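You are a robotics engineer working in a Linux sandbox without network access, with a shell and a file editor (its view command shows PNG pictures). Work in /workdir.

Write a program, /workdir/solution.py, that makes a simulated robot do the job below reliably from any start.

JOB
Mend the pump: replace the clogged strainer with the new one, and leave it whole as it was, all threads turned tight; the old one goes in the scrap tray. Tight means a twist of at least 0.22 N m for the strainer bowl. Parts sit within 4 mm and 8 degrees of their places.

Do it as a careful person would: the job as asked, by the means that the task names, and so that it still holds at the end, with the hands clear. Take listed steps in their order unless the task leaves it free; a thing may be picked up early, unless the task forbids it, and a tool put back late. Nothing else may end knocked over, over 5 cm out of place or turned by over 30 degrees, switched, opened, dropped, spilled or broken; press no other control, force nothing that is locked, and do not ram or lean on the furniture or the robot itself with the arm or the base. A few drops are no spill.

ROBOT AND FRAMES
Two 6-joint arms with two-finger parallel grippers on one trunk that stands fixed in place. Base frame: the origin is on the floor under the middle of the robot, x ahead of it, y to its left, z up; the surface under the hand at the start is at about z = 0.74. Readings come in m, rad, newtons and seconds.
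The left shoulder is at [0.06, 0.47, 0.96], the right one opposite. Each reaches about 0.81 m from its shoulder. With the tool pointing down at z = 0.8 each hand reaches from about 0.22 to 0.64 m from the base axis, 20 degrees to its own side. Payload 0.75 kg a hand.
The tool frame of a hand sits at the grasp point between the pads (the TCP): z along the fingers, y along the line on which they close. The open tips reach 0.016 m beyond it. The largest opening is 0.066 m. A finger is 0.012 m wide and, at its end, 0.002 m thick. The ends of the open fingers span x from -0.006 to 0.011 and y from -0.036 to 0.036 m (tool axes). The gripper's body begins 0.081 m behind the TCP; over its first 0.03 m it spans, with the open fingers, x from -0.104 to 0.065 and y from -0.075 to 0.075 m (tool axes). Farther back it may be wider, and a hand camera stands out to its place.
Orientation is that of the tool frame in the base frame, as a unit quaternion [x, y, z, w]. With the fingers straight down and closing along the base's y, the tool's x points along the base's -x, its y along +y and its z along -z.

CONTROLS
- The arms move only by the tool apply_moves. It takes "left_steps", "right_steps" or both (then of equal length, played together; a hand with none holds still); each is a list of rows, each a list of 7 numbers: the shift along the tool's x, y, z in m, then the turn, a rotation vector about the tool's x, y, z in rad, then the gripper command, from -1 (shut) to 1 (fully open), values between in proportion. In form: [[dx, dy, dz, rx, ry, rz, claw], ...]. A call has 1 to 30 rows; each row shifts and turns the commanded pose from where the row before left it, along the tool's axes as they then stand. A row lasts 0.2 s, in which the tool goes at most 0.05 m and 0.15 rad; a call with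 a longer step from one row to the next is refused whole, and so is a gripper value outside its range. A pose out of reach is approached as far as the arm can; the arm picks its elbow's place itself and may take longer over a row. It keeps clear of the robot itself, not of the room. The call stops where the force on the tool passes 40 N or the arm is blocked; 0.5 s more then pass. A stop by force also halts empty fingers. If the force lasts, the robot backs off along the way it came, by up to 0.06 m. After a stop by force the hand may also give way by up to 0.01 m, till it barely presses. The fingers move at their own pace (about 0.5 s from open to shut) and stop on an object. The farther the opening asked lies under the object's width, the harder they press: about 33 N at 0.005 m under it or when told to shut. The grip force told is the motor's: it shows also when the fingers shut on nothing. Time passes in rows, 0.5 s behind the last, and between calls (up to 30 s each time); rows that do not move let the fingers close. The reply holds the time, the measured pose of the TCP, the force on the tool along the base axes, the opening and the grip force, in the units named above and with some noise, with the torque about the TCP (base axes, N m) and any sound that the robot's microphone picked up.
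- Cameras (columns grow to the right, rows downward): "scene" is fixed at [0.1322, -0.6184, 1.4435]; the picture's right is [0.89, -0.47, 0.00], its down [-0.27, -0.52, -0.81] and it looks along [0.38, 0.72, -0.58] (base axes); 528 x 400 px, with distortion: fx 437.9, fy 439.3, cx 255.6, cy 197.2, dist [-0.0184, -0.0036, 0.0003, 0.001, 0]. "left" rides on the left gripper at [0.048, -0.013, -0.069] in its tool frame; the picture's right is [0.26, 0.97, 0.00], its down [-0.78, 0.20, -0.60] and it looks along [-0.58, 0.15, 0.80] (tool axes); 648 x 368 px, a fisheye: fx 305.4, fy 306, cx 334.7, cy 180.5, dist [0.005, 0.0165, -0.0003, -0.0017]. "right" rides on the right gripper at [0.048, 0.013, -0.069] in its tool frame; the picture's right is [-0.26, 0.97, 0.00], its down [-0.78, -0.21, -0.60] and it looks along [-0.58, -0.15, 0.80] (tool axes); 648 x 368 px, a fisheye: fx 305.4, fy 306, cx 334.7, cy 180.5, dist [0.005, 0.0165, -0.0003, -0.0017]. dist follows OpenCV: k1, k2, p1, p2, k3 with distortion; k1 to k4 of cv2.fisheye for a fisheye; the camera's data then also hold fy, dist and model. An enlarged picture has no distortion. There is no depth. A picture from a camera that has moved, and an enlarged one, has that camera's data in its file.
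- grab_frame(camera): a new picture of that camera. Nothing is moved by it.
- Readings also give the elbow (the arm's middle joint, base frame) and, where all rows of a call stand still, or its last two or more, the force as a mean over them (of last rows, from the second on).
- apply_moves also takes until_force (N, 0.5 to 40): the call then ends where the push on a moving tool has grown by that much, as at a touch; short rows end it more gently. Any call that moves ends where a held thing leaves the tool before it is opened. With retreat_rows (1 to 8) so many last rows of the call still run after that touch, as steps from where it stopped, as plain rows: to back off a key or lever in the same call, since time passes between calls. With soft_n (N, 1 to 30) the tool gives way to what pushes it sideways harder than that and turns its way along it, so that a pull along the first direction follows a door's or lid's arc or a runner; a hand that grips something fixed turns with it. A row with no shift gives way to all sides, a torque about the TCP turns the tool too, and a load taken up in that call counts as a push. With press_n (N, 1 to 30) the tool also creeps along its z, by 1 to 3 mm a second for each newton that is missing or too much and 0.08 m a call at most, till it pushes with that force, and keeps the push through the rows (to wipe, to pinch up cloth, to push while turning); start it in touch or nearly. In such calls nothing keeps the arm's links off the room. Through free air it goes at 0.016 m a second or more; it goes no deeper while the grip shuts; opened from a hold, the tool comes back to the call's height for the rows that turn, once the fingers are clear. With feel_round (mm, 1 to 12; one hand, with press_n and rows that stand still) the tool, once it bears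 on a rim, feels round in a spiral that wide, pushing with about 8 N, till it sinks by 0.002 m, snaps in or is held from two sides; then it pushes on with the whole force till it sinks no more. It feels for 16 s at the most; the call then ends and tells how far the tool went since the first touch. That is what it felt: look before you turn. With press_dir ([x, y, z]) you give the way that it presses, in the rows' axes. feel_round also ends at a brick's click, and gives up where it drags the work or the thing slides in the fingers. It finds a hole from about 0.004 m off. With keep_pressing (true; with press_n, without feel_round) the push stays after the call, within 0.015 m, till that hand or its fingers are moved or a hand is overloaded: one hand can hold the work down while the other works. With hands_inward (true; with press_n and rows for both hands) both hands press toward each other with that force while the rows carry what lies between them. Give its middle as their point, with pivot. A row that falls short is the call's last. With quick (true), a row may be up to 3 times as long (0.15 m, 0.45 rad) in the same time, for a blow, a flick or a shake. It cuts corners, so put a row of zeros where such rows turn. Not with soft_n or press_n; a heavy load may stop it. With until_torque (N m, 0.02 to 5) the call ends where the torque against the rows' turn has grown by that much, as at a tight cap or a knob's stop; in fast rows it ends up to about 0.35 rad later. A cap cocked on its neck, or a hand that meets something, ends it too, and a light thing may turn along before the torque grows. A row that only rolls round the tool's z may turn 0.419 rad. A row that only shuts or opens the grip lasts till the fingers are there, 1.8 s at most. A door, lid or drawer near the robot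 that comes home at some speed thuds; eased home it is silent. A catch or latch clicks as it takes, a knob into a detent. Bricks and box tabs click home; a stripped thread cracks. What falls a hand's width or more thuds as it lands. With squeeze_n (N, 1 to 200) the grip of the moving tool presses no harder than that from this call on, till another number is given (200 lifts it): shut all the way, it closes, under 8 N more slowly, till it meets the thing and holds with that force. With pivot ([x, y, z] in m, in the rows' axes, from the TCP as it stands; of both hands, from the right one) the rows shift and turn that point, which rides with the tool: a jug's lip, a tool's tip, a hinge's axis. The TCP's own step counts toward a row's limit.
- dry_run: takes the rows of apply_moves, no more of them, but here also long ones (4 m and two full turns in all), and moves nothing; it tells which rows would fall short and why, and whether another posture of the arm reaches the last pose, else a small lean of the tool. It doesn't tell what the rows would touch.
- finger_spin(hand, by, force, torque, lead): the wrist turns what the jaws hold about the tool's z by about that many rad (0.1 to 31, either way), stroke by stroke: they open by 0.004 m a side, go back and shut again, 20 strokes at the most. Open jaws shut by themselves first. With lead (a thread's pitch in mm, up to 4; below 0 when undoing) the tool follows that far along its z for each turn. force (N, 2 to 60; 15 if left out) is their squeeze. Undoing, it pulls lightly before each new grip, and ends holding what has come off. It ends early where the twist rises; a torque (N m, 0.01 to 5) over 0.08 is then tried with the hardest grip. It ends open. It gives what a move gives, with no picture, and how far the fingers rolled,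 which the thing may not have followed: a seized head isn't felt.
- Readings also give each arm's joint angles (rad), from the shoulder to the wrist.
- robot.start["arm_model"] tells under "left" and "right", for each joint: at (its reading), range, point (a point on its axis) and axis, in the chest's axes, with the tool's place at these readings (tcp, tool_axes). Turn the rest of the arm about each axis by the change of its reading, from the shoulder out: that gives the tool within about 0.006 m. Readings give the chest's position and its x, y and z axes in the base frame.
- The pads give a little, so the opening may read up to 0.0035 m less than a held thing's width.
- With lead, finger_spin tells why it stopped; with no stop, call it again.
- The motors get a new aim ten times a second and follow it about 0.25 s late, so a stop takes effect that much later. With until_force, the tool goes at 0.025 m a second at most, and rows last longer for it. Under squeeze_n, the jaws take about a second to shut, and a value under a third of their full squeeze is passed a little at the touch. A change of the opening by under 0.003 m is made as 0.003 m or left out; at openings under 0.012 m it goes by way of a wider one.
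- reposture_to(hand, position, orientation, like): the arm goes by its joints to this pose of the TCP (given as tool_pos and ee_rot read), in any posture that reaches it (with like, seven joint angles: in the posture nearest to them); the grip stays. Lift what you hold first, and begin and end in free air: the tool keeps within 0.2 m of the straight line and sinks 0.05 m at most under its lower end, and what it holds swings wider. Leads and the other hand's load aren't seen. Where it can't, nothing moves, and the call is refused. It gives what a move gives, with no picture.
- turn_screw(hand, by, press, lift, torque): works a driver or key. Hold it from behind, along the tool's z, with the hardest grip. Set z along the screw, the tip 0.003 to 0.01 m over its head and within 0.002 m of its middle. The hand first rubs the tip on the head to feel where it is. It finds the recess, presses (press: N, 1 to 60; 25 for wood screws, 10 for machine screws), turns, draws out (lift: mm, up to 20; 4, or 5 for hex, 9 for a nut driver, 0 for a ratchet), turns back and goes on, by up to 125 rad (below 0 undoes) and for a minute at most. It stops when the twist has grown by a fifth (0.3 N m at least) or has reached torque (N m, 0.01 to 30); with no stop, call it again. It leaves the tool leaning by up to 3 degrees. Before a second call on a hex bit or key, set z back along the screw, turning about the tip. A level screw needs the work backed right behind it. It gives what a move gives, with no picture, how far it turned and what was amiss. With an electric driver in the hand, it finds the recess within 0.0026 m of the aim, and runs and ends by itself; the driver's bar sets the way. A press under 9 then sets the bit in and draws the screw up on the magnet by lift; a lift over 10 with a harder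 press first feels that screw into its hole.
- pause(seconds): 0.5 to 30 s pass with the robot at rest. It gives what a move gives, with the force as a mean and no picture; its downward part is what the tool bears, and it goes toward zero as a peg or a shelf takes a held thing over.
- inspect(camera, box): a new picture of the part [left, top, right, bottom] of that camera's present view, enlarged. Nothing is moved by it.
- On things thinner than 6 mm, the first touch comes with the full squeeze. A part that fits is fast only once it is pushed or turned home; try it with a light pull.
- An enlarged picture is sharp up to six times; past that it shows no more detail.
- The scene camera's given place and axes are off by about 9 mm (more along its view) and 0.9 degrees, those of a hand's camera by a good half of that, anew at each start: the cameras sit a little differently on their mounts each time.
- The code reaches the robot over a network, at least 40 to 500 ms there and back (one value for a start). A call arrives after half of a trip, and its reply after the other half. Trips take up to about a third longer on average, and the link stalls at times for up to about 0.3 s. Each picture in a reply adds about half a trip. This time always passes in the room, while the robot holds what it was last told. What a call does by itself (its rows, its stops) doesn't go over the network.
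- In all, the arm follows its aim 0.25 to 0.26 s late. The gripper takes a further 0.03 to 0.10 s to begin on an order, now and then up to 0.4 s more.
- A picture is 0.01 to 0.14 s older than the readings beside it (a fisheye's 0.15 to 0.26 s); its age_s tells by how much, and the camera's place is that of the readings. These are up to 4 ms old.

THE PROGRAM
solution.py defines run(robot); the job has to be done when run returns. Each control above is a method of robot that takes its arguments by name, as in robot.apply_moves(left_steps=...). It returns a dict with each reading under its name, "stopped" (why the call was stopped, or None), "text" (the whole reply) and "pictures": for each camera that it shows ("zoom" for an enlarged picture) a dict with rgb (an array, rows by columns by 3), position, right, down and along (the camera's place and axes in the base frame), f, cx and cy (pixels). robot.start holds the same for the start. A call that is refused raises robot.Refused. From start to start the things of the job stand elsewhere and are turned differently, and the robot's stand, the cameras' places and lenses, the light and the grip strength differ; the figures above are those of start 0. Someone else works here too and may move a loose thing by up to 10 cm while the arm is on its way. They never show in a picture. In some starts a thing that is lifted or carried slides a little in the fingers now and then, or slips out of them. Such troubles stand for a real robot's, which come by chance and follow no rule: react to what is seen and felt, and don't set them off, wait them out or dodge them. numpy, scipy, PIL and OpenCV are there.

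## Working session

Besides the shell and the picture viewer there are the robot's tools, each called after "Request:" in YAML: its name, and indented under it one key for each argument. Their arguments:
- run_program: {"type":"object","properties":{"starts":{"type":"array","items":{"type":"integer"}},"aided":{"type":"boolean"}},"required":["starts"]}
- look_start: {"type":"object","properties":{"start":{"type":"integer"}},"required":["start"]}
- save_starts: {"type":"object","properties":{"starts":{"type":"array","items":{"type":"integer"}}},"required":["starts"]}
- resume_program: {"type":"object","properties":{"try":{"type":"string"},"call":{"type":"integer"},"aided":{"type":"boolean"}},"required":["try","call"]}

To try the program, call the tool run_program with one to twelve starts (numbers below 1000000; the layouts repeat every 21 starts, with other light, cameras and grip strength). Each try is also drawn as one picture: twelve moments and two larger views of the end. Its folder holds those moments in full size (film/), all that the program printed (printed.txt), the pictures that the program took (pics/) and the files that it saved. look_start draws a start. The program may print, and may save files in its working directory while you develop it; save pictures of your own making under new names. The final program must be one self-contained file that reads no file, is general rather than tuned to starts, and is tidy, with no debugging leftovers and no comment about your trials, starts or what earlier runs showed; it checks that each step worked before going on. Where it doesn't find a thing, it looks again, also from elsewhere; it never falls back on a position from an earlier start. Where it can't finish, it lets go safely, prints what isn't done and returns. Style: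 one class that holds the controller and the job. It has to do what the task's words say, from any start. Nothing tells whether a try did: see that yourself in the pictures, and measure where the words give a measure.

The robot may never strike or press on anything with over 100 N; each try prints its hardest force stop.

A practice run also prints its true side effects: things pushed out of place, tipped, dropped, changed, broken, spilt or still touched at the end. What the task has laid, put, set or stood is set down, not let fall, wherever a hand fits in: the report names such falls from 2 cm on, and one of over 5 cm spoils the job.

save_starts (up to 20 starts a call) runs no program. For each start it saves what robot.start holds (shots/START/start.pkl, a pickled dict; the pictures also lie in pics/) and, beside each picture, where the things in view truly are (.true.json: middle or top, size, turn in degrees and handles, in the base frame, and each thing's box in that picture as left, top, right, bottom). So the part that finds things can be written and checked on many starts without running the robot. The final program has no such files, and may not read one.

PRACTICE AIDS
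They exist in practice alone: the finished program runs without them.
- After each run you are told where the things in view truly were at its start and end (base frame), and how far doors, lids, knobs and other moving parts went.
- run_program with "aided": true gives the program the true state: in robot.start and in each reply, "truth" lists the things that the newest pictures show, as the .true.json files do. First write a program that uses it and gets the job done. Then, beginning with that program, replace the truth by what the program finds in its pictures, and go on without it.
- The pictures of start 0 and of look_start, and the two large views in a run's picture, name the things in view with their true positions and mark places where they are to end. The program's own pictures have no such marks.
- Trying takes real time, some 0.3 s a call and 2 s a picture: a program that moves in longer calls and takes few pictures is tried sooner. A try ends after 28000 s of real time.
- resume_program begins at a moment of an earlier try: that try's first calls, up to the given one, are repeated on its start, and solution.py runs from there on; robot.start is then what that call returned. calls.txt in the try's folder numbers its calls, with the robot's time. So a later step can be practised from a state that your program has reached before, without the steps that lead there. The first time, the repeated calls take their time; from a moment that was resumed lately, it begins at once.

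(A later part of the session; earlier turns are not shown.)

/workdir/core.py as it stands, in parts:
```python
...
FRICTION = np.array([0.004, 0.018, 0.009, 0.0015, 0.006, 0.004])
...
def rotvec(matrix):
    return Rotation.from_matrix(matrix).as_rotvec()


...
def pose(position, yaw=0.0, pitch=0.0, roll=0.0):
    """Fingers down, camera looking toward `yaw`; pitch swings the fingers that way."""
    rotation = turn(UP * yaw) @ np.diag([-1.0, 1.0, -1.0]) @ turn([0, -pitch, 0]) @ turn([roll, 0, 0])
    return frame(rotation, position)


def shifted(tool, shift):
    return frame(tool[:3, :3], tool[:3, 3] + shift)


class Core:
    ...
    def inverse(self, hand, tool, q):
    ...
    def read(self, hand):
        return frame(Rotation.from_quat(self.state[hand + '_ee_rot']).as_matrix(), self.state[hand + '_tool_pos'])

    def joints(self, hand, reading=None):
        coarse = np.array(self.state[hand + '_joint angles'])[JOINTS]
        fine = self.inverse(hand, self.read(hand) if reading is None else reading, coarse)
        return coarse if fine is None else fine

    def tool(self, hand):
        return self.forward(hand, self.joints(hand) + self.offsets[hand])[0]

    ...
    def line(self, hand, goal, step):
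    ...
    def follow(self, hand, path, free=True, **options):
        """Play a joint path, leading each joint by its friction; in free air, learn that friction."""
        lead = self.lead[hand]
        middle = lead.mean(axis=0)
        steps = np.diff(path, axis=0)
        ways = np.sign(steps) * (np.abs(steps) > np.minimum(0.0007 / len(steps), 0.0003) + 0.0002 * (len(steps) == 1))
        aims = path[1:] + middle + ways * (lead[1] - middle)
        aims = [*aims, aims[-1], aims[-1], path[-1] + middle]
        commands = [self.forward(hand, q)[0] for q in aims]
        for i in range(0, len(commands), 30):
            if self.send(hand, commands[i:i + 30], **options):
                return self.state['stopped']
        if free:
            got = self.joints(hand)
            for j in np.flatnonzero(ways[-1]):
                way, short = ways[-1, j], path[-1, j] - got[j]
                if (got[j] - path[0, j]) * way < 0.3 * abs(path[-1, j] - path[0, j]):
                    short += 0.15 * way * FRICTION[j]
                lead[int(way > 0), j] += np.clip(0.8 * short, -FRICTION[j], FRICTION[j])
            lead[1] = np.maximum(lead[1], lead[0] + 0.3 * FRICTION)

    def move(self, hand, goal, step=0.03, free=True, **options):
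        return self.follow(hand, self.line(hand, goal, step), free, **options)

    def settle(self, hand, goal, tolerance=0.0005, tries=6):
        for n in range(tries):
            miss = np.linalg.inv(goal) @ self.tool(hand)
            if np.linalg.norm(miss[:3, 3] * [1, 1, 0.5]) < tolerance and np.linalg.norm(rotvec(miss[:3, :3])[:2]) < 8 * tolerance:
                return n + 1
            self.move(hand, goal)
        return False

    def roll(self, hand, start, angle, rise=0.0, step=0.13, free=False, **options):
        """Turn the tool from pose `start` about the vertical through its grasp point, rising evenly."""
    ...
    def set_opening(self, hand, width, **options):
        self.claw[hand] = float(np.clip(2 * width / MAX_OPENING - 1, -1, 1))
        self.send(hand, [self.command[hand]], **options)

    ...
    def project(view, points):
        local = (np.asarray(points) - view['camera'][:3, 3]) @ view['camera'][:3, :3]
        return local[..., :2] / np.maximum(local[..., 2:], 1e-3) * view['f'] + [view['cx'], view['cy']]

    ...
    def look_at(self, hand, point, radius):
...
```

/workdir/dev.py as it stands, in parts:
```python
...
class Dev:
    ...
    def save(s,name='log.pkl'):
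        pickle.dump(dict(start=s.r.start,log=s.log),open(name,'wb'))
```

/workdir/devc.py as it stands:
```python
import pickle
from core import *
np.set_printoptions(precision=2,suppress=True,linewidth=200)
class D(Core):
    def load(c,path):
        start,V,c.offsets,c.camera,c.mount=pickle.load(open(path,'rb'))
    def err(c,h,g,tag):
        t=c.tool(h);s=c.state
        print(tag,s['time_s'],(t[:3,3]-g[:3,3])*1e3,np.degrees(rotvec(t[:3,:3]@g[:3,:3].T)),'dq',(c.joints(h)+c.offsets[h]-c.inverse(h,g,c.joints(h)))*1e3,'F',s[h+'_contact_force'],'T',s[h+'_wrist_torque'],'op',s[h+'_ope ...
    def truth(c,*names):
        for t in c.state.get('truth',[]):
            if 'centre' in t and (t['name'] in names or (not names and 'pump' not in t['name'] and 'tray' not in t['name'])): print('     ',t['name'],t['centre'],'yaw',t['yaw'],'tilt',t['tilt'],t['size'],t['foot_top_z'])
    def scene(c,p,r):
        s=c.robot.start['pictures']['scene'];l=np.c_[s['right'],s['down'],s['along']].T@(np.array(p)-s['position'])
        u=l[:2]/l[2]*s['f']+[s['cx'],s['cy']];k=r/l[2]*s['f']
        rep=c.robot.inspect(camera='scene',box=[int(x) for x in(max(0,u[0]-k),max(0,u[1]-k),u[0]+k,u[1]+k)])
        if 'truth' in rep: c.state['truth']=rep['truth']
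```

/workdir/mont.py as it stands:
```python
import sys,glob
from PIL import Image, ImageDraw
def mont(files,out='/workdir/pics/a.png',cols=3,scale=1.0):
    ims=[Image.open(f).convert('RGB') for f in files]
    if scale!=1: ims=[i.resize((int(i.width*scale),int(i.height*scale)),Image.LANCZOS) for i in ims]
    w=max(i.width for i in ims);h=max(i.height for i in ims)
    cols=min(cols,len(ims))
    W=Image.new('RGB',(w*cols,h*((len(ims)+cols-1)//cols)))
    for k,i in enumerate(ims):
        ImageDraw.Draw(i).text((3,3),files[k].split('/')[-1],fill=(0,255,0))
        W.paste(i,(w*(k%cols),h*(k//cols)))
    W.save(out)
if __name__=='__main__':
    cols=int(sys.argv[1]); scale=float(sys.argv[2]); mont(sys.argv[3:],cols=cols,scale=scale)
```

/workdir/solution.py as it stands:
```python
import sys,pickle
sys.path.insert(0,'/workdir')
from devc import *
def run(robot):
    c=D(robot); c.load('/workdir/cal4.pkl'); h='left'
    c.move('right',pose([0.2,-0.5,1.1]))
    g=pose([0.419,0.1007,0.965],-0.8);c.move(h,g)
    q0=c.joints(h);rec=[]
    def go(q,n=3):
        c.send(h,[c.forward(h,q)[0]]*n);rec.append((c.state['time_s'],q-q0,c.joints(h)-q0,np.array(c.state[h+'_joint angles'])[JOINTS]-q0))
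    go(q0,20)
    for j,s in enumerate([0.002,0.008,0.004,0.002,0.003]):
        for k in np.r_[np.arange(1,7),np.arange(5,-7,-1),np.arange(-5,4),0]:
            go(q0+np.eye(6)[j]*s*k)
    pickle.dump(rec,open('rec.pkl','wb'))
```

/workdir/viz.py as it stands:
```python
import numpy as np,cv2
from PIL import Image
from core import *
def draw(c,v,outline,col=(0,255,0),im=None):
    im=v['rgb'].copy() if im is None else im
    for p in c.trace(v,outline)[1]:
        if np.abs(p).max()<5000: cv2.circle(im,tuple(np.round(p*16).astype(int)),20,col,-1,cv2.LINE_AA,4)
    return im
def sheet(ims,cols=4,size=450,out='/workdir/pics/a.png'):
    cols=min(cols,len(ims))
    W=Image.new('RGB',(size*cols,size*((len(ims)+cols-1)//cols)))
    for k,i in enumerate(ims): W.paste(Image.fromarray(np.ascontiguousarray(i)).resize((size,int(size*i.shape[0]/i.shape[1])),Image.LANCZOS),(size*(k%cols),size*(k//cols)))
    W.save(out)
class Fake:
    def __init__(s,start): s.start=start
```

View /workdir/pics/a.png

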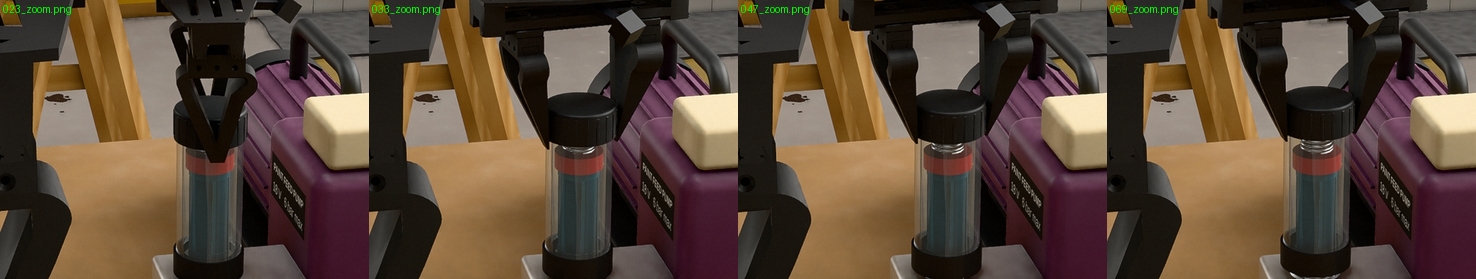

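```bash
cd /workdir; cat runs/007_start4/solution.py; cat > ortho.py <<'E'
import pickle,sys
from viz import *
def ortho(c,views,z=0.74,x=(0.1,0.8),y=(-0.5,0.5),res=0.001):
    X,Y=np.meshgrid(np.arange(x[1],x[0],-res),np.arange(y[1],y[0],-res),indexing='ij')
    P=np.stack([X,Y,np.full_like(X,z)],-1);out=[]
    for v in views:
        u=c.project(v,P).astype(np.float32)
        out.append(cv2.remap(v['rgb'],u,None,cv2.INTER_LINEAR))
    return out
E
python3 - <<'E'
import pickle
d=pickle.load(open('/workdir/runs/007_start4/v.pkl','rb'))
print(type(d),len(d),[type(x) for x in d])
for x in d:
    if isinstance(x,dict): print(list(x.keys())[:20])
E
```

```text
import sys,pickle
sys.path.insert(0,'/workdir')
from core import *
np.set_printoptions(precision=2,suppress=True,linewidth=200)
def run(robot):
    c=Core(robot); V={}
    def err(h,g,tag):
        t=c.tool(h);print(tag,c.state['time_s'],(t[:3,3]-g[:3,3])*1e3,np.degrees(rotvec(t[:3,:3]@g[:3,:3].T)),(c.joints(h)+c.offsets[h]-c.inverse(h,g,c.joints(h)))*1e3)
    c.move('left',pose([0.25,0.4,1.1]))
    V['right']=c.survey('right');c.calibrate('right',V['right'])
    c.move('right',pose([0.25,-0.4,1.1]))
    V['left']=c.survey('left');c.calibrate('left',V['left'])
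    b=np.array([t for t in robot.start['truth'] if t['name']=='strainer bowl'][0]['centre']);b[2]=0.924
    V['cap']=[]
    for d,yaw in [([0,0,0.06],-0.5),([0,0,0.03],-0.5),([0,0,0.03],0.5),([0,0,0.03],-1.5),([-0.05,0,0.04],-0.5)]:
        g=pose(b+d,yaw);c.move('left',g);err('left',g,'move');ok=c.settle('left',g);err('left',g,f'settle {ok}')
        V['cap'].append(c.look_at('left',b,0.045))
    pickle.dump((robot.start,V,c.offsets,c.camera,c.mount),open('v.pkl','wb'))
<class 'tuple'> 5 [<class 'dict'>, <class 'dict'>, <class 'dict'>, <class 'dict'>, <class 'dict'>]
['stopped', 'text', 'time_s', 'left_tool_pos', 'left_ee_rot', 'left_contact_force', 'left_wrist_torque', 'left_opening', 'left_grasp_force', 'left_joint angles', 'left_elbow', 'right_tool_pos', 'right_ee_rot', 'right_contact_force', 'right_wrist_torque', 'right_opening', 'right_grasp_force', 'right_joint angles', 'right_elbow', 'chest position']
['right', 'left', 'cap']
['left', 'right']
['left', 'right']
['left', 'right']
```

```bash
cd /workdir; python3 - <<'E'
from ortho import *
start,V,o,cam,m=pickle.load(open('runs/007_start4/v.pkl','rb'))
c=Core(Fake(start));c.offsets,c.camera,c.mount=o,cam,m
vs=V['left']+V['right']
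O=ortho(c,vs)
A=np.array(O).astype(np.float32);valid=A.max(-1)>25
A[~valid]=np.nan
M=np.nanmedian(A,0);M=np.nan_to_num(M).astype(np.uint8)
for x in np.arange(0.1,0.8,0.1): 
    r=int((0.8-x)*1000);cv2.line(M,(0,r),(15,r),(0,255,0));cv2.putText(M,f'{x:.1f}',(16,r),0,0.4,(0,255,0))
for y in np.arange(-0.4,0.5,0.1): 
    r=int((0.5-y)*1000);cv2.line(M,(r,0),(r,15),(0,255,0));cv2.putText(M,f'{y:.1f}',(r,26),0,0.4,(0,255,0))
Image.fromarray(M).save('pics/b.png')
sheet([v['rgb'] for v in vs],cols=6,size=300)
E
```

```text
<stdin>:8: RuntimeWarning: All-NaN slice encountered
```

View /workdir/pics/b.png

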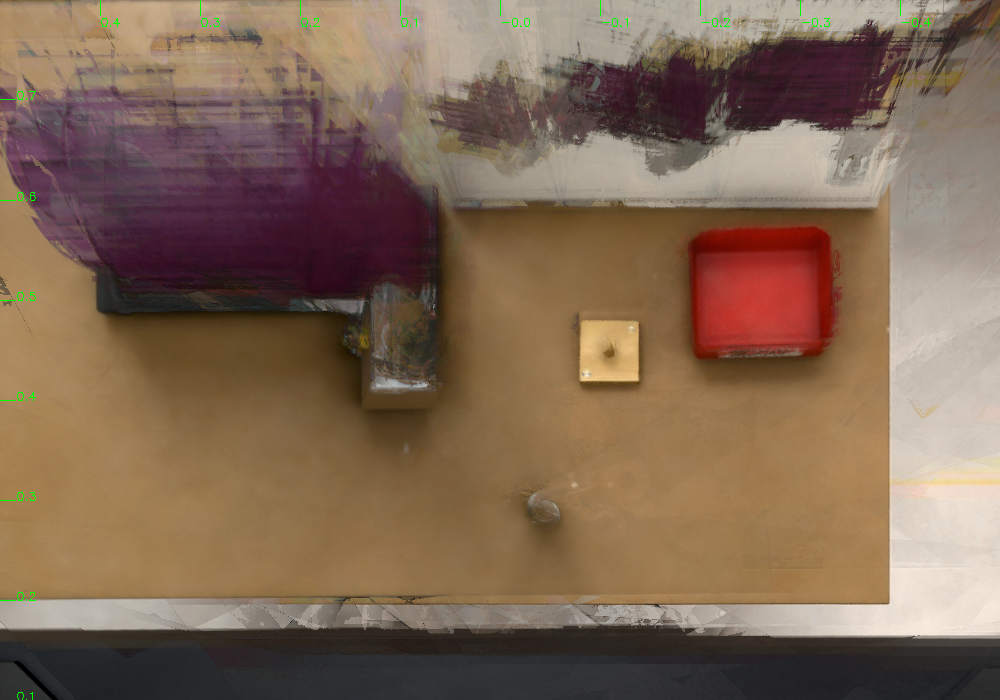

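View /workdir/pics/a.png

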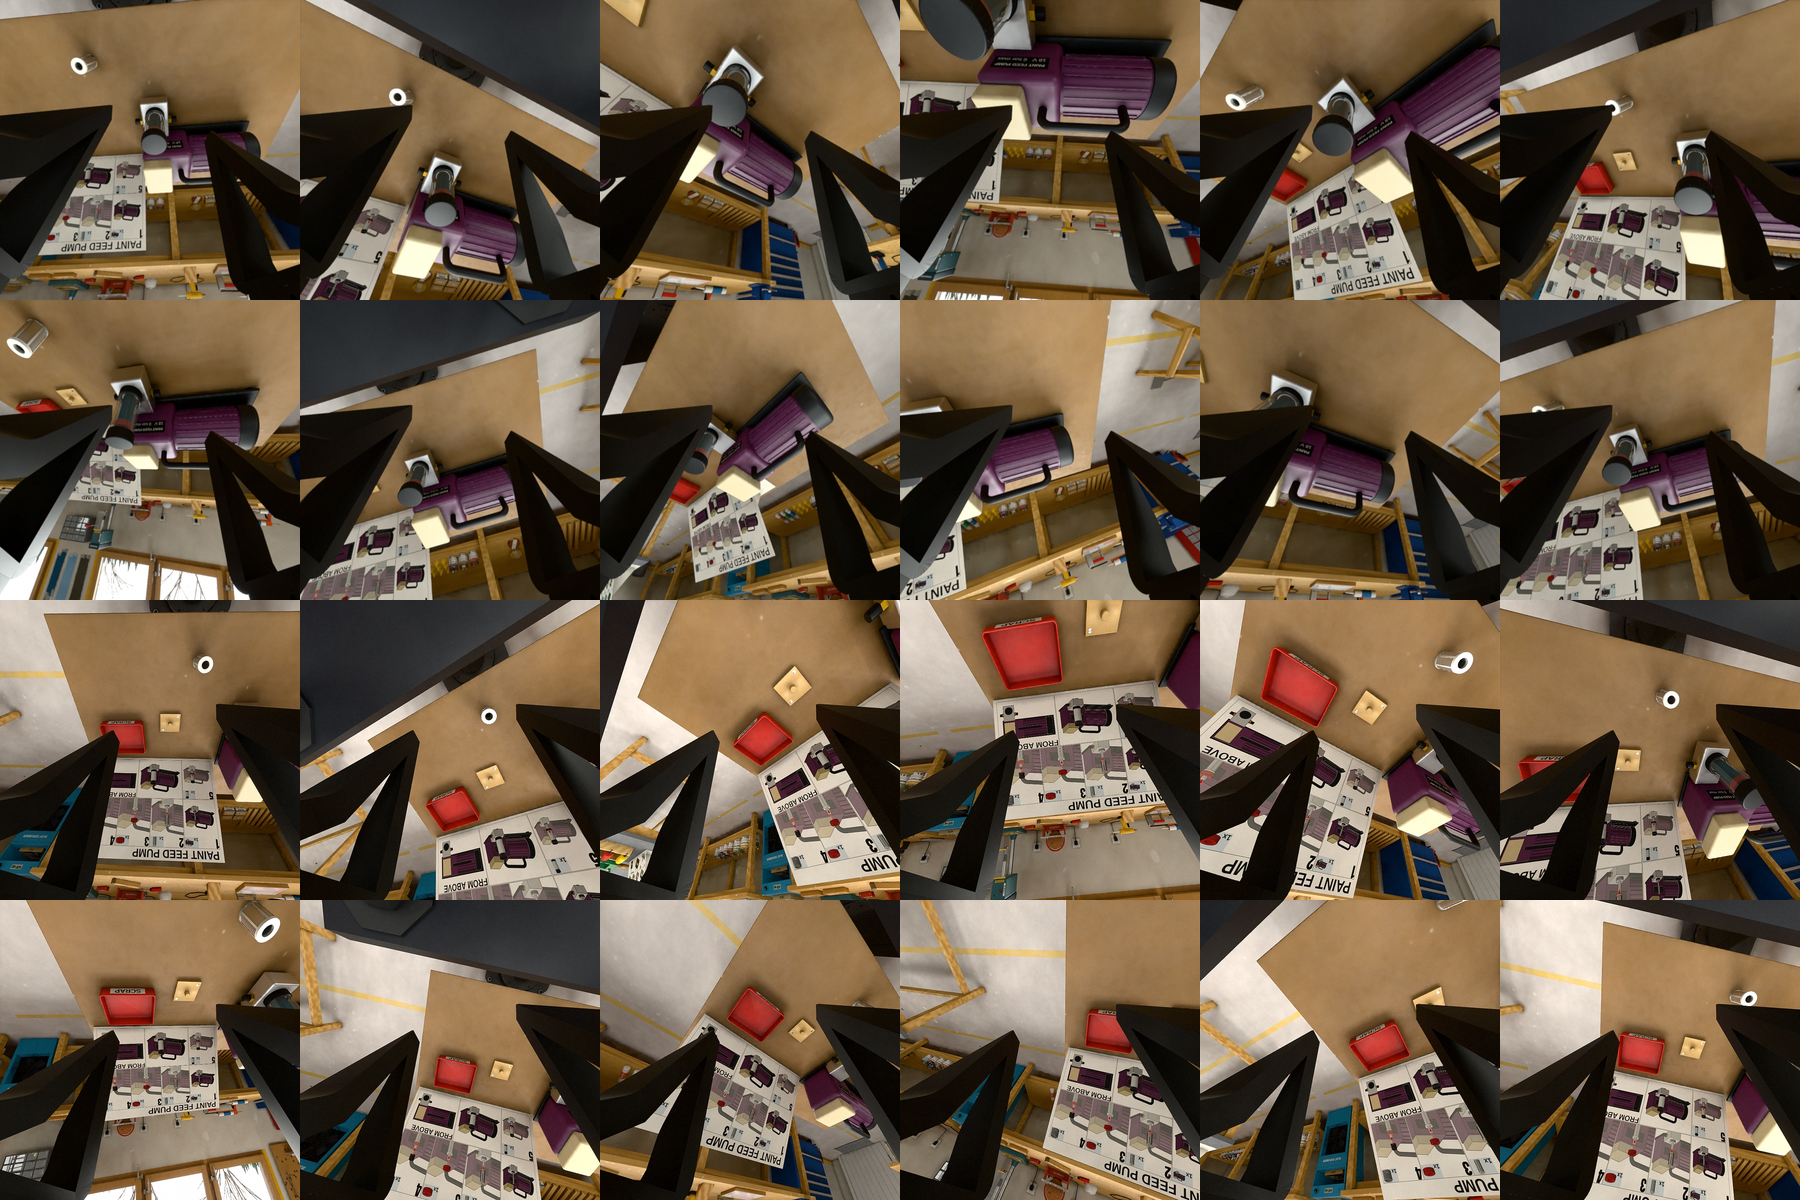

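```bash
cd /workdir; python3 - <<'E'
s=open('core.py').read()
s=s.replace("""            lead[1] = np.maximum(lead[1], lead[0] + 0.3 * FRICTION)
""","""            widen = np.maximum(0.6 * FRICTION - (lead[1] - lead[0]), 0) / 2
            lead += [-widen, widen]
""")
s=s.replace("lead[int(way > 0), j] += np.clip(0.8 * short, -FRICTION[j], FRICTION[j])","lead[int(way > 0), j] += np.clip(LEARNING[j] * short, -FRICTION[j], FRICTION[j])")
s=s.replace("UP = np","LEARNING = np.array([0.6, 0.8, 0.4, 0.2, 0.3, 0.3])\nUP = np",1)
s=s.replace("def settle(self, hand, goal, tolerance=0.0005, tries=6):","def settle(self, hand, goal, tolerance=0.0008, tries=4):")
s=s.replace("np.linalg.norm(rotvec(miss[:3, :3])[:2]) < 8 * tolerance","np.linalg.norm(rotvec(miss[:3, :3])[:2]) < 10 * tolerance")
open('core.py','w').write(s)
E
cat > devc.py <<'E'
import pickle,copy
from core import *
np.set_printoptions(precision=2,suppress=True,linewidth=200)
class Proxy:
    def __init__(s,robot,start): s.r=robot;s.start=start
    def __getattr__(s,k): return getattr(s.r,k)
class D(Core):
    def __init__(c,robot,cal=None,resume=None):
        now=robot.start
        if resume:
            start=pickle.load(open(cal,'rb'))[0];robot=Proxy(robot,start)
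        Core.__init__(c,robot);c.log=[];c.v={};c.views=[]
        if cal: c.load(cal)
        if resume:
            c.state.update(now)
            log=pickle.load(open(f'/workdir/runs/{resume}/log.pkl','rb'))
            e=min(log,key=lambda e:abs(e[0]-now['time_s']));print('resume',e[0],now['time_s'])
            c.command,c.lead,c.claw,c.v=copy.deepcopy(e[1:]);c.log=[x for x in log if x[0]<=e[0]]
    def send(c,*a,**k):
        r=Core.send(c,*a,**k)
        c.log.append(copy.deepcopy((c.state['time_s'],c.command,c.lead,c.claw,c.v)));pickle.dump(c.log,open('log.pkl','wb'))
        return r
    def look(c,*a,**k):
        v=Core.look(c,*a,**k);c.views.append(dict(v));pickle.dump(c.views,open('views.pkl','wb'));return v
    def load(c,path):
        start,V,c.offsets,c.camera,c.mount=pickle.load(open(path,'rb'))
    def err(c,h,g,tag):
        t=c.tool(h);s=c.state
        print(tag,s['time_s'],(t[:3,3]-g[:3,3])*1e3,np.degrees(rotvec(t[:3,:3]@g[:3,:3].T)),'roll',round((c.joints(h)+c.offsets[h]-c.inverse(h,g,c.joints(h)))[5]*1e3),'Fz',s[h+'_contact_force'][2],'Tz',s[h+'_wrist_torque'][2],'op',s[h+'_opening'],s[h+'_grasp_force'],s['stopped'] or '',s.get('sound',''))
    def truth(c,*names):
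        for t in c.state.get('truth',[]):
            if 'centre' in t and (t['name'] in names or (not names and 'pump' not in t['name'] and 'tray' not in t['name'])): print('     ',t['name'],t['centre'],'yaw',t['yaw'],'tilt',t['tilt'],t['foot_top_z'])
    def scene(c,p,r):
        s=c.robot.start['pictures']['scene'];l=np.c_[s['right'],s['down'],s['along']].T@(np.array(p)-s['position'])
        u=l[:2]/l[2]*s['f']+[s['cx'],s['cy']];k=r/l[2]*s['f']
        rep=c.robot.inspect(camera='scene',box=[int(x) for x in(max(0,u[0]-k),max(0,u[1]-k),u[0]+k,u[1]+k)])
        if 'truth' in rep: c.state['truth']=rep['truth']
E
cat > solution.py <<'E'
import sys,pickle
sys.path.insert(0,'/workdir')
from devc import *
def run(robot):
    c=D(robot,'/workdir/cal4.pkl'); h='left'
    c.move('right',pose([0.2,-0.5,1.1]))
    b=np.array([0.419,0.1007,0.925])
    g=pose(b+[0,0,0.04],-0.8);c.move(h,g)
    g=c.roll(h,g,-2.5);ok=c.settle(h,g);c.err(h,g,f'settle {ok}')
    g=shifted(g,[0,0,-0.052]);c.move(h,g,0.01);ok=c.settle(h,g);c.err(h,g,f'settle {ok}')
    for k in range(8):
        c.set_opening(h,0);c.err(h,g,'grip')
        g=c.roll(h,g,5.0,5*0.003/6.28);c.err(h,g,'turn');c.truth('strainer bowl')
        if k>=2:
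            up=shifted(g,[0,0,0.008]);c.move(h,up,0.003,free=False);c.err(h,up,'pull');c.truth('strainer bowl');print(c.state['text'][-200:])
            if c.tool(h)[2,3]>g[2,3]+0.0045: break
            c.move(h,g,0.003,free=False)
        c.set_opening(h,0.066)
        g=c.roll(h,g,-5);ok=c.settle(h,g);c.err(h,g,f'back {ok}')
    c.scene(b-[0,0,0.07],0.1);c.truth()
    c.v['g']=g
    for dz in (0.03,0.06,0.09,0.12,0.135):
        up=shifted(g,[0,0,dz]);c.move(h,up,0.006);c.err(h,up,'lift');c.scene(b-[0,0,0.05],0.1);c.truth()
    c.look(h)
E
```

```text
(no output)
```

Request:
run_program:
  starts: [4]
  aided: true

```text
start 4: the program ran to its end; ended at 141 s after 52 calls; force stops 0; side effects: fp bowl is still touched; picture: runs/011_start4/film.png
truly, at the start (base frame, m): new strainer middle [0.289, -0.045, 0.775], turned 31.0 degrees; sealing disc middle [0.42, 0.1, 0.885], turned -90.0 degrees; strainer bowl middle [0.42, 0.1, 0.86], turned -90.0 degrees; clogged strainer middle [0.42, 0.1, 0.844], turned -90.0 degrees; scrap top [0.5, -0.256, 0.744], turned -89.0 degrees; paint feed pump middle [0.497, 0.215, 0.835], turned -90.0 degrees; scrap tray middle [0.5, -0.256, 0.755], turned -89.0 degrees
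truly, at the end (base frame, m): new strainer middle [0.289, -0.045, 0.775], turned 31.0 degrees; sealing disc middle [0.42, 0.1, 0.885], turned -90.0 degrees; spring middle [0.42, 0.1, 0.903], turned -90.0 degrees; strainer bowl middle [0.42, 0.099, 1.01], turned -22.0 degrees; clogged strainer middle [0.42, 0.1, 0.844], turned -90.0 degrees; scrap top [0.5, -0.256, 0.744], turned -89.0 degrees; paint feed pump middle [0.497, 0.215, 0.835], turned -90.0 degrees; pump leaflet middle [0.689, -0.165, 0.873], turned -90.0 degrees
.74, 0.81]
      sealing disc [0.42, 0.1, 0.885] yaw -90.0 tilt 0 [0.879, 0.891]
      spring [0.42, 0.1, 0.903] yaw -90.0 tilt 0 [0.891, 0.915]
      strainer bowl [0.419, 0.1, 0.876] yaw -22.0 tilt 0 [0.812, 0.941]
      clogged strainer [0.42, 0.1, 0.844] yaw -90.0 tilt 0 [0.809, 0.879]
lift 127.5 [-0.83  0.71 -0.3 ] [0.45 0.57 0.17] roll 2 Fz -2.7 Tz 0.01 op 0.0513 33.6  
      new strainer [0.289, -0.045, 0.775] yaw 31.0 tilt 0 [0.74, 0.81]
      sealing disc [0.42, 0.1, 0.885] yaw -90.0 tilt 0 [0.879, 0.891]
      spring [0.42, 0.1, 0.903] yaw -90.0 tilt 0 [0.891, 0.915]
      strainer bowl [0.419, 0.101, 0.898] yaw -22.0 tilt 1 [0.833, 0.963]
      clogged strainer [0.42, 0.1, 0.844] yaw -90.0 tilt 0 [0.809, 0.879]
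lift 130.8 [ 1.07 -0.61  1.41] [-0.07 -0.04  0.15] roll 2 Fz -0.2 Tz -0.04 op 0.0513 33.2  
      new strainer [0.289, -0.045, 0.775] yaw 31.0 tilt 0 [0.74, 0.81]
      sealing disc [0.42, 0.1, 0.885] yaw -90.0 tilt 0 [0.879, 0.891]
      spring [0.42, 0.1, 0.903] yaw -90.0 tilt 0 [0.891, 0.915]
      strainer bowl [0.42, 0.1, 0.93] yaw -22.0 tilt 0 [0.866, 0.995]
      clogged strainer [0.42, 0.1, 0.844] yaw -90.0 tilt 0 [0.809, 0.879]
lift 133.9 [ 0.04 -0.14 -2.9 ] [ 0.45  0.58 -0.18] roll -3 Fz -6.5 Tz 0.01 op 0.0513 32.4  
      new strainer [0.289, -0.045, 0.775] yaw 31.0 tilt 0 [0.74, 0.81]
      sealing disc [0.42, 0.1, 0.885] yaw -90.0 tilt 0 [0.879, 0.891]
      spring [0.42, 0.1, 0.903] yaw -90.0 tilt 0 [0.891, 0.915]
      strainer bowl [0.419, 0.1, 0.955] yaw -23.0 tilt 1 [0.891, 1.02]
      clogged strainer [0.42, 0.1, 0.844] yaw -90.0 tilt 0 [0.809, 0.879]
lift 137.1 [ 1.64 -1.06  1.4 ] [-0.04  0.08  0.34] roll 5 Fz 6.8 Tz 0.01 op 0.0513 33.3  
      new strainer [0.289, -0.045, 0.775] yaw 31.0 tilt 0 [0.74, 0.81]
      sealing disc [0.42, 0.1, 0.885] yaw -90.0 tilt 0 [0.879, 0.891]
      spring [0.42, 0.1, 0.903] yaw -90.0 tilt 0 [0.891, 0.915]
      strainer bowl [0.421, 0.099, 0.99] yaw -22.0 tilt 0 [0.925, 1.054]
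      clogged strainer [0.42, 0.1, 0.844] yaw -90.0 tilt 0 [0.809, 0.879]
lift 139.8 [ 0.15 -0.55  6.92] [-0.28 -0.31  0.15] roll 3 Fz -9.1 Tz -0.01 op 0.0513 32.8  
      new strainer [0.289, -0.045, 0.775] yaw 31.0 tilt 0 [0.74, 0.81]
      sealing disc [0.42, 0.1, 0.885] yaw -90.0 tilt 0 [0.879, 0.891]
      spring [0.42, 0.1, 0.903] yaw -90.0 tilt 0 [0.891, 0.915]
      strainer bowl [0.42, 0.099, 1.01] yaw -22.0 tilt 1 [0.946, 1.075]
      clogged strainer [0.42, 0.1, 0.844] yaw -90.0 tilt 0 [0.809, 0.879]
```

```bash
cd /workdir; head -40 runs/011_start4/printed.txt; python3 mont.py 4 0.7 runs/011_start4/pics/*zoom.png
```

```text
settle 4 17.7 [0.37 0.3  1.07] [-0.11 -0.22  0.15] roll 2 Fz -3.0 Tz 0.01 op 0.066 0.1  
settle 1 20.4 [-0.3   0.55 -0.44] [ 0.01  0.02 -0.3 ] roll -6 Fz -2.4 Tz -0.02 op 0.066 0.0  
grip 22.6 [-0.81 -0.55 -0.05] [-0.22  0.04 -0.3 ] roll -5 Fz 0.4 Tz -0.01 op 0.0501 33.0  
turn 32.8 [-0.2  -0.25  0.27] [0.06 0.15 0.  ] roll 0 Fz -7.6 Tz -0.06 op 0.0501 32.4  
      strainer bowl [0.42, 0.1, 0.862] yaw -162.0 tilt 0 [0.798, 0.927]
back 4 49.3 [-0.09  0.15  1.28] [0.13 0.12 0.06] roll 1 Fz -4.1 Tz 0.04 op 0.066 0.1  
grip 51.1 [-0.7  -0.54  1.47] [0.02 0.13 0.06] roll 2 Fz 0.0 Tz 0.01 op 0.051 33.3  
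turn 61.4 [0.01 0.06 1.58] [ 0.06  0.15 -0.07] roll -2 Fz -6.5 Tz 0.02 op 0.051 32.9  
      strainer bowl [0.42, 0.1, 0.864] yaw 124.0 tilt 0 [0.8, 0.929]
back False 79.7 [ 0.81  1.36 -1.92] [0.14 0.24 0.06] roll -3 Fz -3.6 Tz -0.02 op 0.066 0.0  
grip 81.5 [-0.11 -0.75 -1.53] [-0.1   0.14 -0.17] roll -3 Fz 0.1 Tz -0.01 op 0.0498 33.3  
turn 91.8 [ 0.   -0.64 -1.01] [ 0.06  0.15 -0.14] roll -2 Fz -9.7 Tz -0.08 op 0.0498 33.1  
      strainer bowl [0.42, 0.1, 0.867] yaw 50.0 tilt 0 [0.802, 0.931]
pull 94.0 [-0.27  0.06 -6.7 ] [0.54 0.34 0.04] roll 2 Fz -14.0 Tz 0.02 op 0.0498 32.9  
      strainer bowl [0.42, 0.1, 0.867] yaw 51.0 tilt 0 [0.802, 0.931]
0851, -0.4329, 1.227]
left joints allow a turn about the tool's z of: [5.585, -0.524]
chest position: [0.0002, -0.0, 0.96]
chest axes: [[1.0, 0.0, -0.0004], [0.0, 1.0, 0.0001], [0.0004, -0.0001, 1.0]]
back 3 110.6 [-0.19  0.07  0.88] [ 0.15  0.35 -0.03] roll -2 Fz -4.3 Tz 0.05 op 0.0657 0.1  
grip 112.4 [-0.39 -0.33  0.98] [ 0.03  0.24 -0.03] roll -1 Fz 0.7 Tz 0.0 op 0.0513 33.1  
turn 122.6 [-0.09 -0.33  3.19] [-0.1   0.13  0.04] roll 0 Fz 1.4 Tz 0.03 op 0.0513 33.1  
      strainer bowl [0.42, 0.099, 0.872] yaw -22.0 tilt 0 [0.807, 0.936]
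pull 124.5 [-0.27  0.08  0.3 ] [0.14 0.23 0.07] roll 1 Fz 0.5 Tz 0.0 op 0.0513 33.5  
      strainer bowl [0.419, 0.1, 0.876] yaw -22.0 tilt 0 [0.812, 0.941]
elbow: [-0.0851, -0.4329, 1.227]
left joints allow a turn about the tool's z of: [5.585, -0.524]
chest position: [-0.0001, 0.0001, 0.96]
chest axes: [[1.0, 0.0, 0.0], [0.0, 1.0, 0.0], [0.0, 0.0, 1.0]]
      new strainer [0.289, -0.045, 0.775] yaw 31.0 tilt 0 [0.74, 0.81]
      sealing disc [0.42, 0.1, 0.885] yaw -90.0 tilt 0 [0.879, 0.891]
      spring [0.42, 0.1, 0.903] yaw -90.0 tilt 0 [0.891, 0.915]
      strainer bowl [0.419, 0.1, 0.876] yaw -22.0 tilt 0 [0.812, 0.941]
      clogged strainer [0.42, 0.1, 0.844] yaw -90.0 tilt 0 [0.809, 0.879]
lift 127.5 [-0.83  0.71 -0.3 ] [0.45 0.57 0.17] roll 2 Fz -2.7 Tz 0.01 op 0.0513 33.6  
      new strainer [0.289, -0.045, 0.775] yaw 31.0 tilt 0 [0.74, 0.81]
      sealing disc [0.42, 0.1, 0.885] yaw -90.0 tilt 0 [0.879, 0.891]
      spring [0.42, 0.1, 0.903] yaw -90.0 tilt 0 [0.891, 0.915]
      strainer bowl [0.419, 0.101, 0.898] yaw -22.0 tilt 1 [0.833, 0.963]
      clogged strainer [0.42, 0.1, 0.844] yaw -90.0 tilt 0 [0.809, 0.879]
```

View /workdir/pics/a.png

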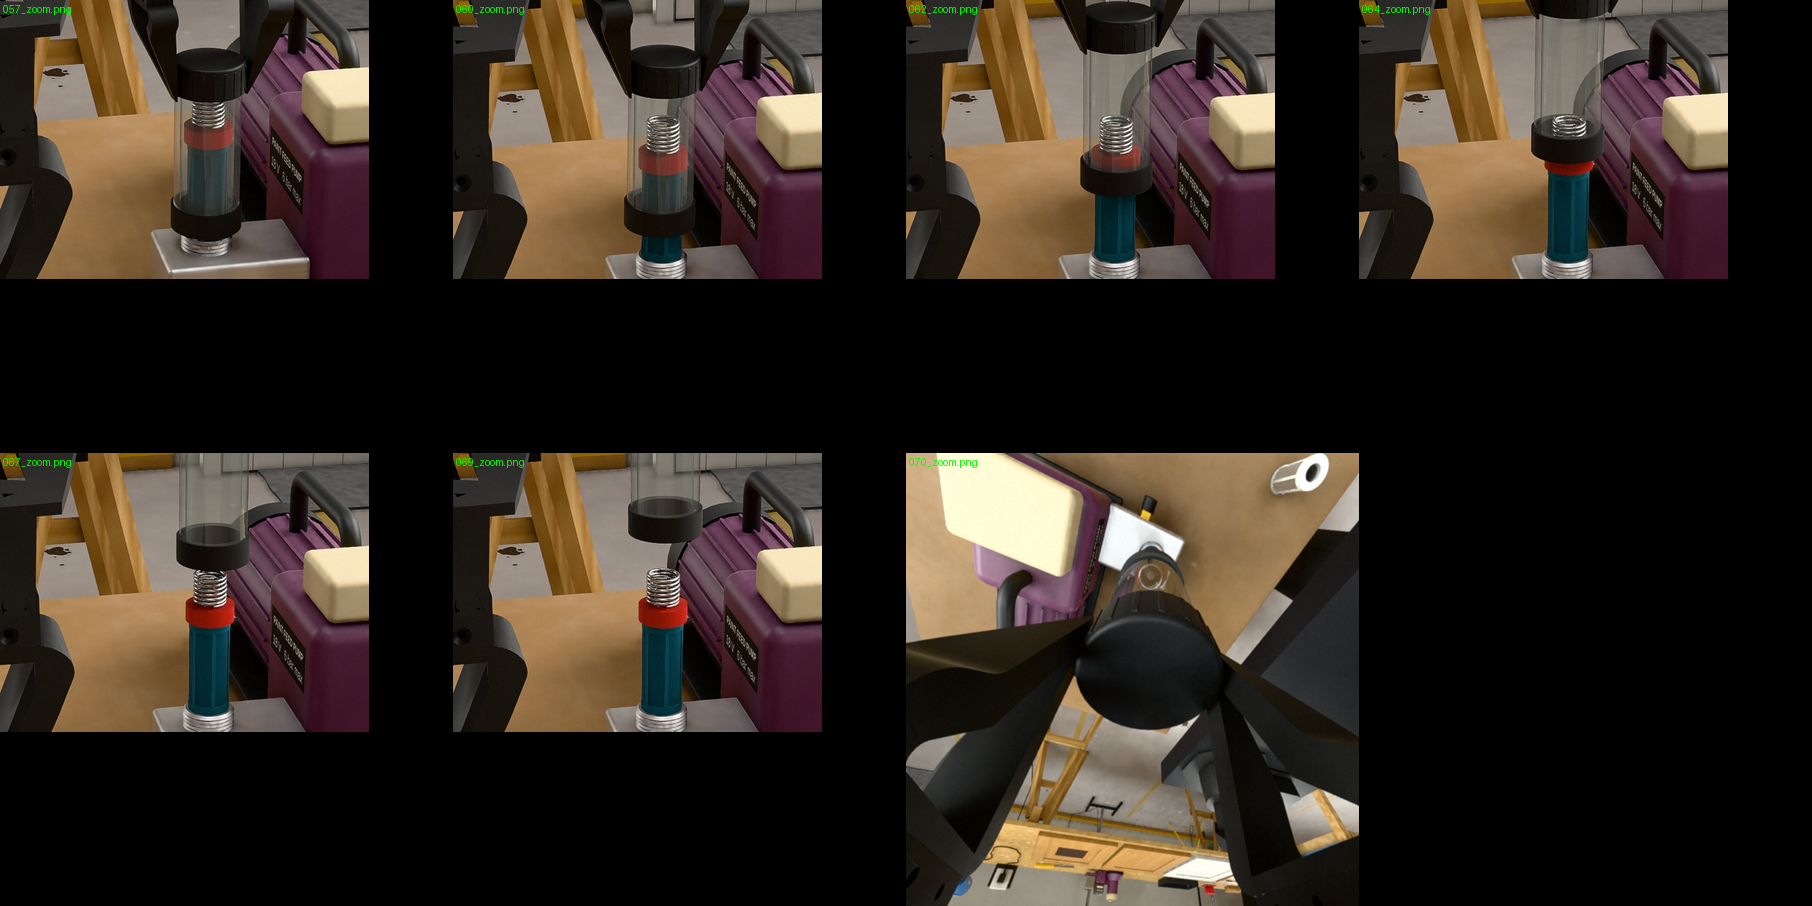

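```bash
cd /workdir; tail -3 runs/011_start4/calls.txt; cat > solution.py <<'E'
import sys,pickle
sys.path.insert(0,'/workdir')
from devc import *
def run(robot):
    c=D(robot,'/workdir/cal4.pkl','011_start4'); h='left'
    b=np.array([0.419,0.1007,0.925])
    def go(g,tag,step=0.03,settle=True):
        c.move(h,g,step)
        ok=c.settle(h,g) if settle else ''
        c.err(h,g,f'{tag} {ok}');return g
    def down(g,depth):
        for d in np.arange(0.003,depth,0.003):
            t=shifted(g,[0,0,-d]);c.move(h,t,0.002,free=False);c.err(h,t,'  down')
    go(pose([0.32,0.32,1.055],0.0),'over',settle=False)
    g=go(pose([0.32,0.32,0.868],0.0),'low')
    c.look(h);c.scene([0.32,0.32,0.8],0.1);c.truth('strainer bowl')
    down(g,0.02);c.truth('strainer bowl')
    c.set_opening(h,0.066);c.truth('strainer bowl')
    go(shifted(g,[0,0,0.04]),'up',0.01,False);c.look(h);c.truth('strainer bowl')
    go(pose([0.33,0.3,0.98],-0.5),'up',settle=False)
    def views(top):
        for d,yaw in [([0,0,0.025],-0.8),([0,0,0.025],0.5),([-0.04,0.02,0.02],-0.5)]:
            go(pose(top+np.array(d),yaw),'view',settle=False);c.state.update(robot.pause(seconds=0.5));c.look_at(h,top-[0,0,0.01],0.035)
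    spring=b*[1,1,0]+[0,0,0.915]
    views(spring)
    go(pose(spring+[0,0,0.025],-0.8),'above')
    g=go(pose(spring-[0,0,0.005],-0.8),'at',0.01)
    c.set_opening(h,0,squeeze_n=8);c.err(h,g,'grip');c.scene(spring,0.06);c.truth('spring','sealing disc')
    go(shifted(g,[0,0,0.05]),'lift',0.005,False);c.scene(spring,0.06);c.truth('spring','sealing disc');c.look_at(h,c.tool(h)[:3,3],0.045)
    go(pose([0.33,0.2,0.96],-0.5),'over',settle=False)
    g=go(pose([0.33,0.2,0.768],-0.5),'low');c.truth('spring')
    down(g,0.016);c.scene([0.33,0.2,0.76],0.06);c.truth('spring')
    c.set_opening(h,0.05,squeeze_n=200);c.truth('spring')
    go(shifted(g,[0,0,0.03]),'up',0.01,False);c.look_at(h,[0.33,0.2,0.75],0.035);c.truth('spring')
    go(pose([0.33,0.2,0.96],-0.5),'over',settle=False)
    c.set_opening(h,0.066)
    views(spring)
E
```

```text
50 139.8 s apply_moves
51 140.2 s inspect
52 140.8 s inspect
```

Request:
resume_program:
  try: "runs/011_start4"
  call: 52
  aided: true

```text
start 4: the program ran to its end; ended at 261 s after 64 calls; force stops 0; side effects: none; picture: runs/012_start4/film.png
truly, at the start (base frame, m): new strainer middle [0.289, -0.045, 0.775], turned 31.0 degrees; sealing disc middle [0.42, 0.1, 0.885], turned -90.0 degrees; strainer bowl middle [0.42, 0.1, 0.86], turned -90.0 degrees; clogged strainer middle [0.42, 0.1, 0.844], turned -90.0 degrees; scrap top [0.5, -0.256, 0.744], turned -89.0 degrees; paint feed pump middle [0.497, 0.215, 0.835], turned -90.0 degrees; scrap tray middle [0.5, -0.256, 0.755], turned -89.0 degrees
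truly, at the end (base frame, m): new strainer middle [0.289, -0.045, 0.775], turned 31.0 degrees; sealing disc middle [0.42, 0.1, 0.885], turned -90.0 degrees; spring middle [0.331, 0.199, 0.752], turned -74.0 degrees; strainer bowl middle [0.318, 0.319, 0.804], turned -120.0 degrees; clogged strainer middle [0.42, 0.1, 0.844], turned -90.0 degrees; scrap top [0.5, -0.256, 0.744], turned -89.0 degrees; paint feed pump middle [0.497, 0.215, 0.835], turned -90.0 degrees; pump leaflet middle [0.689, -0.165, 0.873], turned -90.0 degrees; scrap tray middle [0.5, -0.256, 0.755], turned -89.0 degrees
up  173.2 [-0.37 -0.78  5.2 ] [-0.77 -0.59  0.02] roll -5 Fz 2.3 Tz 0.01 op 0.066 0.1  
      strainer bowl [0.318, 0.319, 0.804] yaw -120.0 tilt 0 [0.74, 0.869]
up  176.2 [-0.34  0.34 -1.49] [ 0.13  0.27 -0.1 ] roll -3 Fz -3.0 Tz 0.04 op 0.066 0.1  
view  179.3 [-0.15  0.28 -4.82] [ 0.67  0.27 -0.26] roll -2 Fz -4.2 Tz 0.0 op 0.066 0.1  
view  185.3 [-0.95 -0.12 -5.73] [0.59 0.34 0.15] roll 6 Fz -1.1 Tz 0.03 op 0.066 0.0  
view  190.7 [-0.61  0.64 -2.43] [0.19 0.26 0.08] roll 1 Fz -4.4 Tz -0.01 op 0.066 0.1  
above 3 198.3 [ 0.14 -0.32 -1.44] [0.07 0.02 0.1 ] roll 2 Fz -3.0 Tz -0.01 op 0.066 0.0  
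at 3 204.0 [-0.11  0.23 -0.03] [ 0.01 -0.07 -0.03] roll 0 Fz -4.1 Tz 0.05 op 0.066 0.1  
grip 208.1 [-0.11  0.14  0.77] [ 0.01 -0.07 -0.02] roll 0 Fz -0.2 Tz -0.01 op 0.0228 9.2  
      sealing disc [0.42, 0.1, 0.885] yaw -90.0 tilt 0 [0.879, 0.891]
      spring [0.42, 0.1, 0.903] yaw -90.0 tilt 0 [0.891, 0.915]
lift  212.2 [ 0.95 -1.62  1.26] [-0.12 -0.15 -0.01] roll 1 Fz 2.8 Tz 0.03 op 0.0228 9.2  
      sealing disc [0.42, 0.1, 0.885] yaw -90.0 tilt 0 [0.879, 0.891]
      spring [0.421, 0.098, 0.954] yaw -90.0 tilt 0 [0.942, 0.966]
over  215.8 [-1.16 -0.01  6.79] [-1.11 -0.77 -0.01] roll -2 Fz 2.8 Tz 0.03 op 0.0228 9.3  
low False 225.5 [-1.1   0.57 -0.3 ] [0.03 0.26 0.24] roll 0 Fz -2.1 Tz 0.03 op 0.0228 9.6  
      spring [0.331, 0.2, 0.757] yaw -73.0 tilt 3 [0.744, 0.77]
  down 227.4 [-0.04  0.12  0.21] [-0.17 -0.04 -0.13] roll -5 Fz -1.6 Tz 0.01 op 0.0228 8.9  
  down 229.4 [-0.14 -0.09  0.81] [-0.04  0.05  0.12] roll 1 Fz -0.5 Tz -0.02 op 0.0228 8.6  
  down 231.3 [0.25 0.09 2.52] [ 0.04 -0.09 -0.14] roll 0 Fz 3.9 Tz -0.04 op 0.0228 9.3  
  down 233.4 [ 0.32 -0.82  3.81] [-0.18 -0.03  0.08] roll -1 Fz 3.4 Tz 0.01 op 0.0228 8.7  
  down 235.7 [-0.1  -0.16  3.41] [-0.11 -0.16  0.1 ] roll 3 Fz 4.2 Tz 0.03 op 0.0231 9.3  
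      spring [0.331, 0.199, 0.752] yaw -74.0 tilt 0 [0.74, 0.764]
      spring [0.331, 0.199, 0.752] yaw -74.0 tilt 0 [0.74, 0.764]
up  240.5 [ 0.91 -0.64  0.71] [-0.1  -0.11 -0.04] roll -1 Fz -1.3 Tz 0.05 op 0.0498 0.0  
      spring [0.331, 0.199, 0.752] yaw -74.0 tilt 0 [0.74, 0.764]
over  243.9 [ 1.34 -0.93  0.4 ] [-0.11 -0.07 -0.01] roll -1 Fz -1.3 Tz 0.03 op 0.0498 0.0  
view  247.8 [ 0.73 -0.22 -5.55] [0.4  0.51 0.1 ] roll 0 Fz -5.1 Tz 0.0 op 0.066 0.2  
view  253.8 [ 1.53 -0.33 -4.84] [ 0.26  0.26 -0.06] roll -3 Fz -3.8 Tz -0.02 op 0.066 0.0  
view  259.3 [ 0.57 -1.18  0.38] [-0.14 -0.13  0.08] roll 2 Fz -2.2 Tz 0.02 op 0.066 0.0
```

```bash
cd /workdir; head -24 runs/012_start4/printed.txt; python3 mont.py 5 0.6 runs/012_start4/pics/*zoom.png
```

```text
resume 139.8 140.8
over  145.7 [-1.36  2.25  7.01] [-0.7  -0.92  0.16] roll -3 Fz 2.8 Tz -0.07 op 0.0513 33.0  
low False 155.3 [-1.58  0.05 -2.59] [-0.09  0.52 -0.06] roll -7 Fz -4.7 Tz 0.0 op 0.0513 32.7  
      strainer bowl [0.317, 0.32, 0.811] yaw -120.0 tilt 1 [0.747, 0.876]
  down 158.1 [-3.97  1.14 -1.98] [0.13 0.52 0.05] roll 0 Fz -6.8 Tz 0.02 op 0.0513 32.9  
  down 160.2 [-1.38 -0.2  -0.08] [ 0.13  0.41 -0.18] roll -3 Fz -4.4 Tz -0.02 op 0.0513 32.7  
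  down 162.2 [-3.28  0.99 -0.27] [ 0.23  0.53 -0.08] roll 0 Fz -3.6 Tz 0.01 op 0.0513 32.6  
  down 164.4 [-0.73 -0.37  2.52] [-0.23 -0.04 -0.2 ] roll -6 Fz 2.2 Tz 0.04 op 0.0513 32.8  
  down 166.5 [-1.04 -0.68  5.12] [-0.34 -0.16 -0.09] roll -4 Fz 8.8 Tz 0.01 op 0.0513 32.7  
  down 169.1 [-1.05 -0.71  7.83] [-0.46 -0.5  -0.21] roll -4 Fz 13.1 Tz -0.01 op 0.0513 32.9  
      strainer bowl [0.318, 0.319, 0.804] yaw -120.0 tilt 0 [0.74, 0.869]
      strainer bowl [0.318, 0.319, 0.804] yaw -120.0 tilt 0 [0.74, 0.869]
up  173.2 [-0.37 -0.78  5.2 ] [-0.77 -0.59  0.02] roll -5 Fz 2.3 Tz 0.01 op 0.066 0.1  
      strainer bowl [0.318, 0.319, 0.804] yaw -120.0 tilt 0 [0.74, 0.869]
up  176.2 [-0.34  0.34 -1.49] [ 0.13  0.27 -0.1 ] roll -3 Fz -3.0 Tz 0.04 op 0.066 0.1  
view  179.3 [-0.15  0.28 -4.82] [ 0.67  0.27 -0.26] roll -2 Fz -4.2 Tz 0.0 op 0.066 0.1  
view  185.3 [-0.95 -0.12 -5.73] [0.59 0.34 0.15] roll 6 Fz -1.1 Tz 0.03 op 0.066 0.0  
view  190.7 [-0.61  0.64 -2.43] [0.19 0.26 0.08] roll 1 Fz -4.4 Tz -0.01 op 0.066 0.1  
above 3 198.3 [ 0.14 -0.32 -1.44] [0.07 0.02 0.1 ] roll 2 Fz -3.0 Tz -0.01 op 0.066 0.0  
at 3 204.0 [-0.11  0.23 -0.03] [ 0.01 -0.07 -0.03] roll 0 Fz -4.1 Tz 0.05 op 0.066 0.1  
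grip 208.1 [-0.11  0.14  0.77] [ 0.01 -0.07 -0.02] roll 0 Fz -0.2 Tz -0.01 op 0.0228 9.2  
      sealing disc [0.42, 0.1, 0.885] yaw -90.0 tilt 0 [0.879, 0.891]
      spring [0.42, 0.1, 0.903] yaw -90.0 tilt 0 [0.891, 0.915]
lift  212.2 [ 0.95 -1.62  1.26] [-0.12 -0.15 -0.01] roll 1 Fz 2.8 Tz 0.03 op 0.0228 9.2  
```

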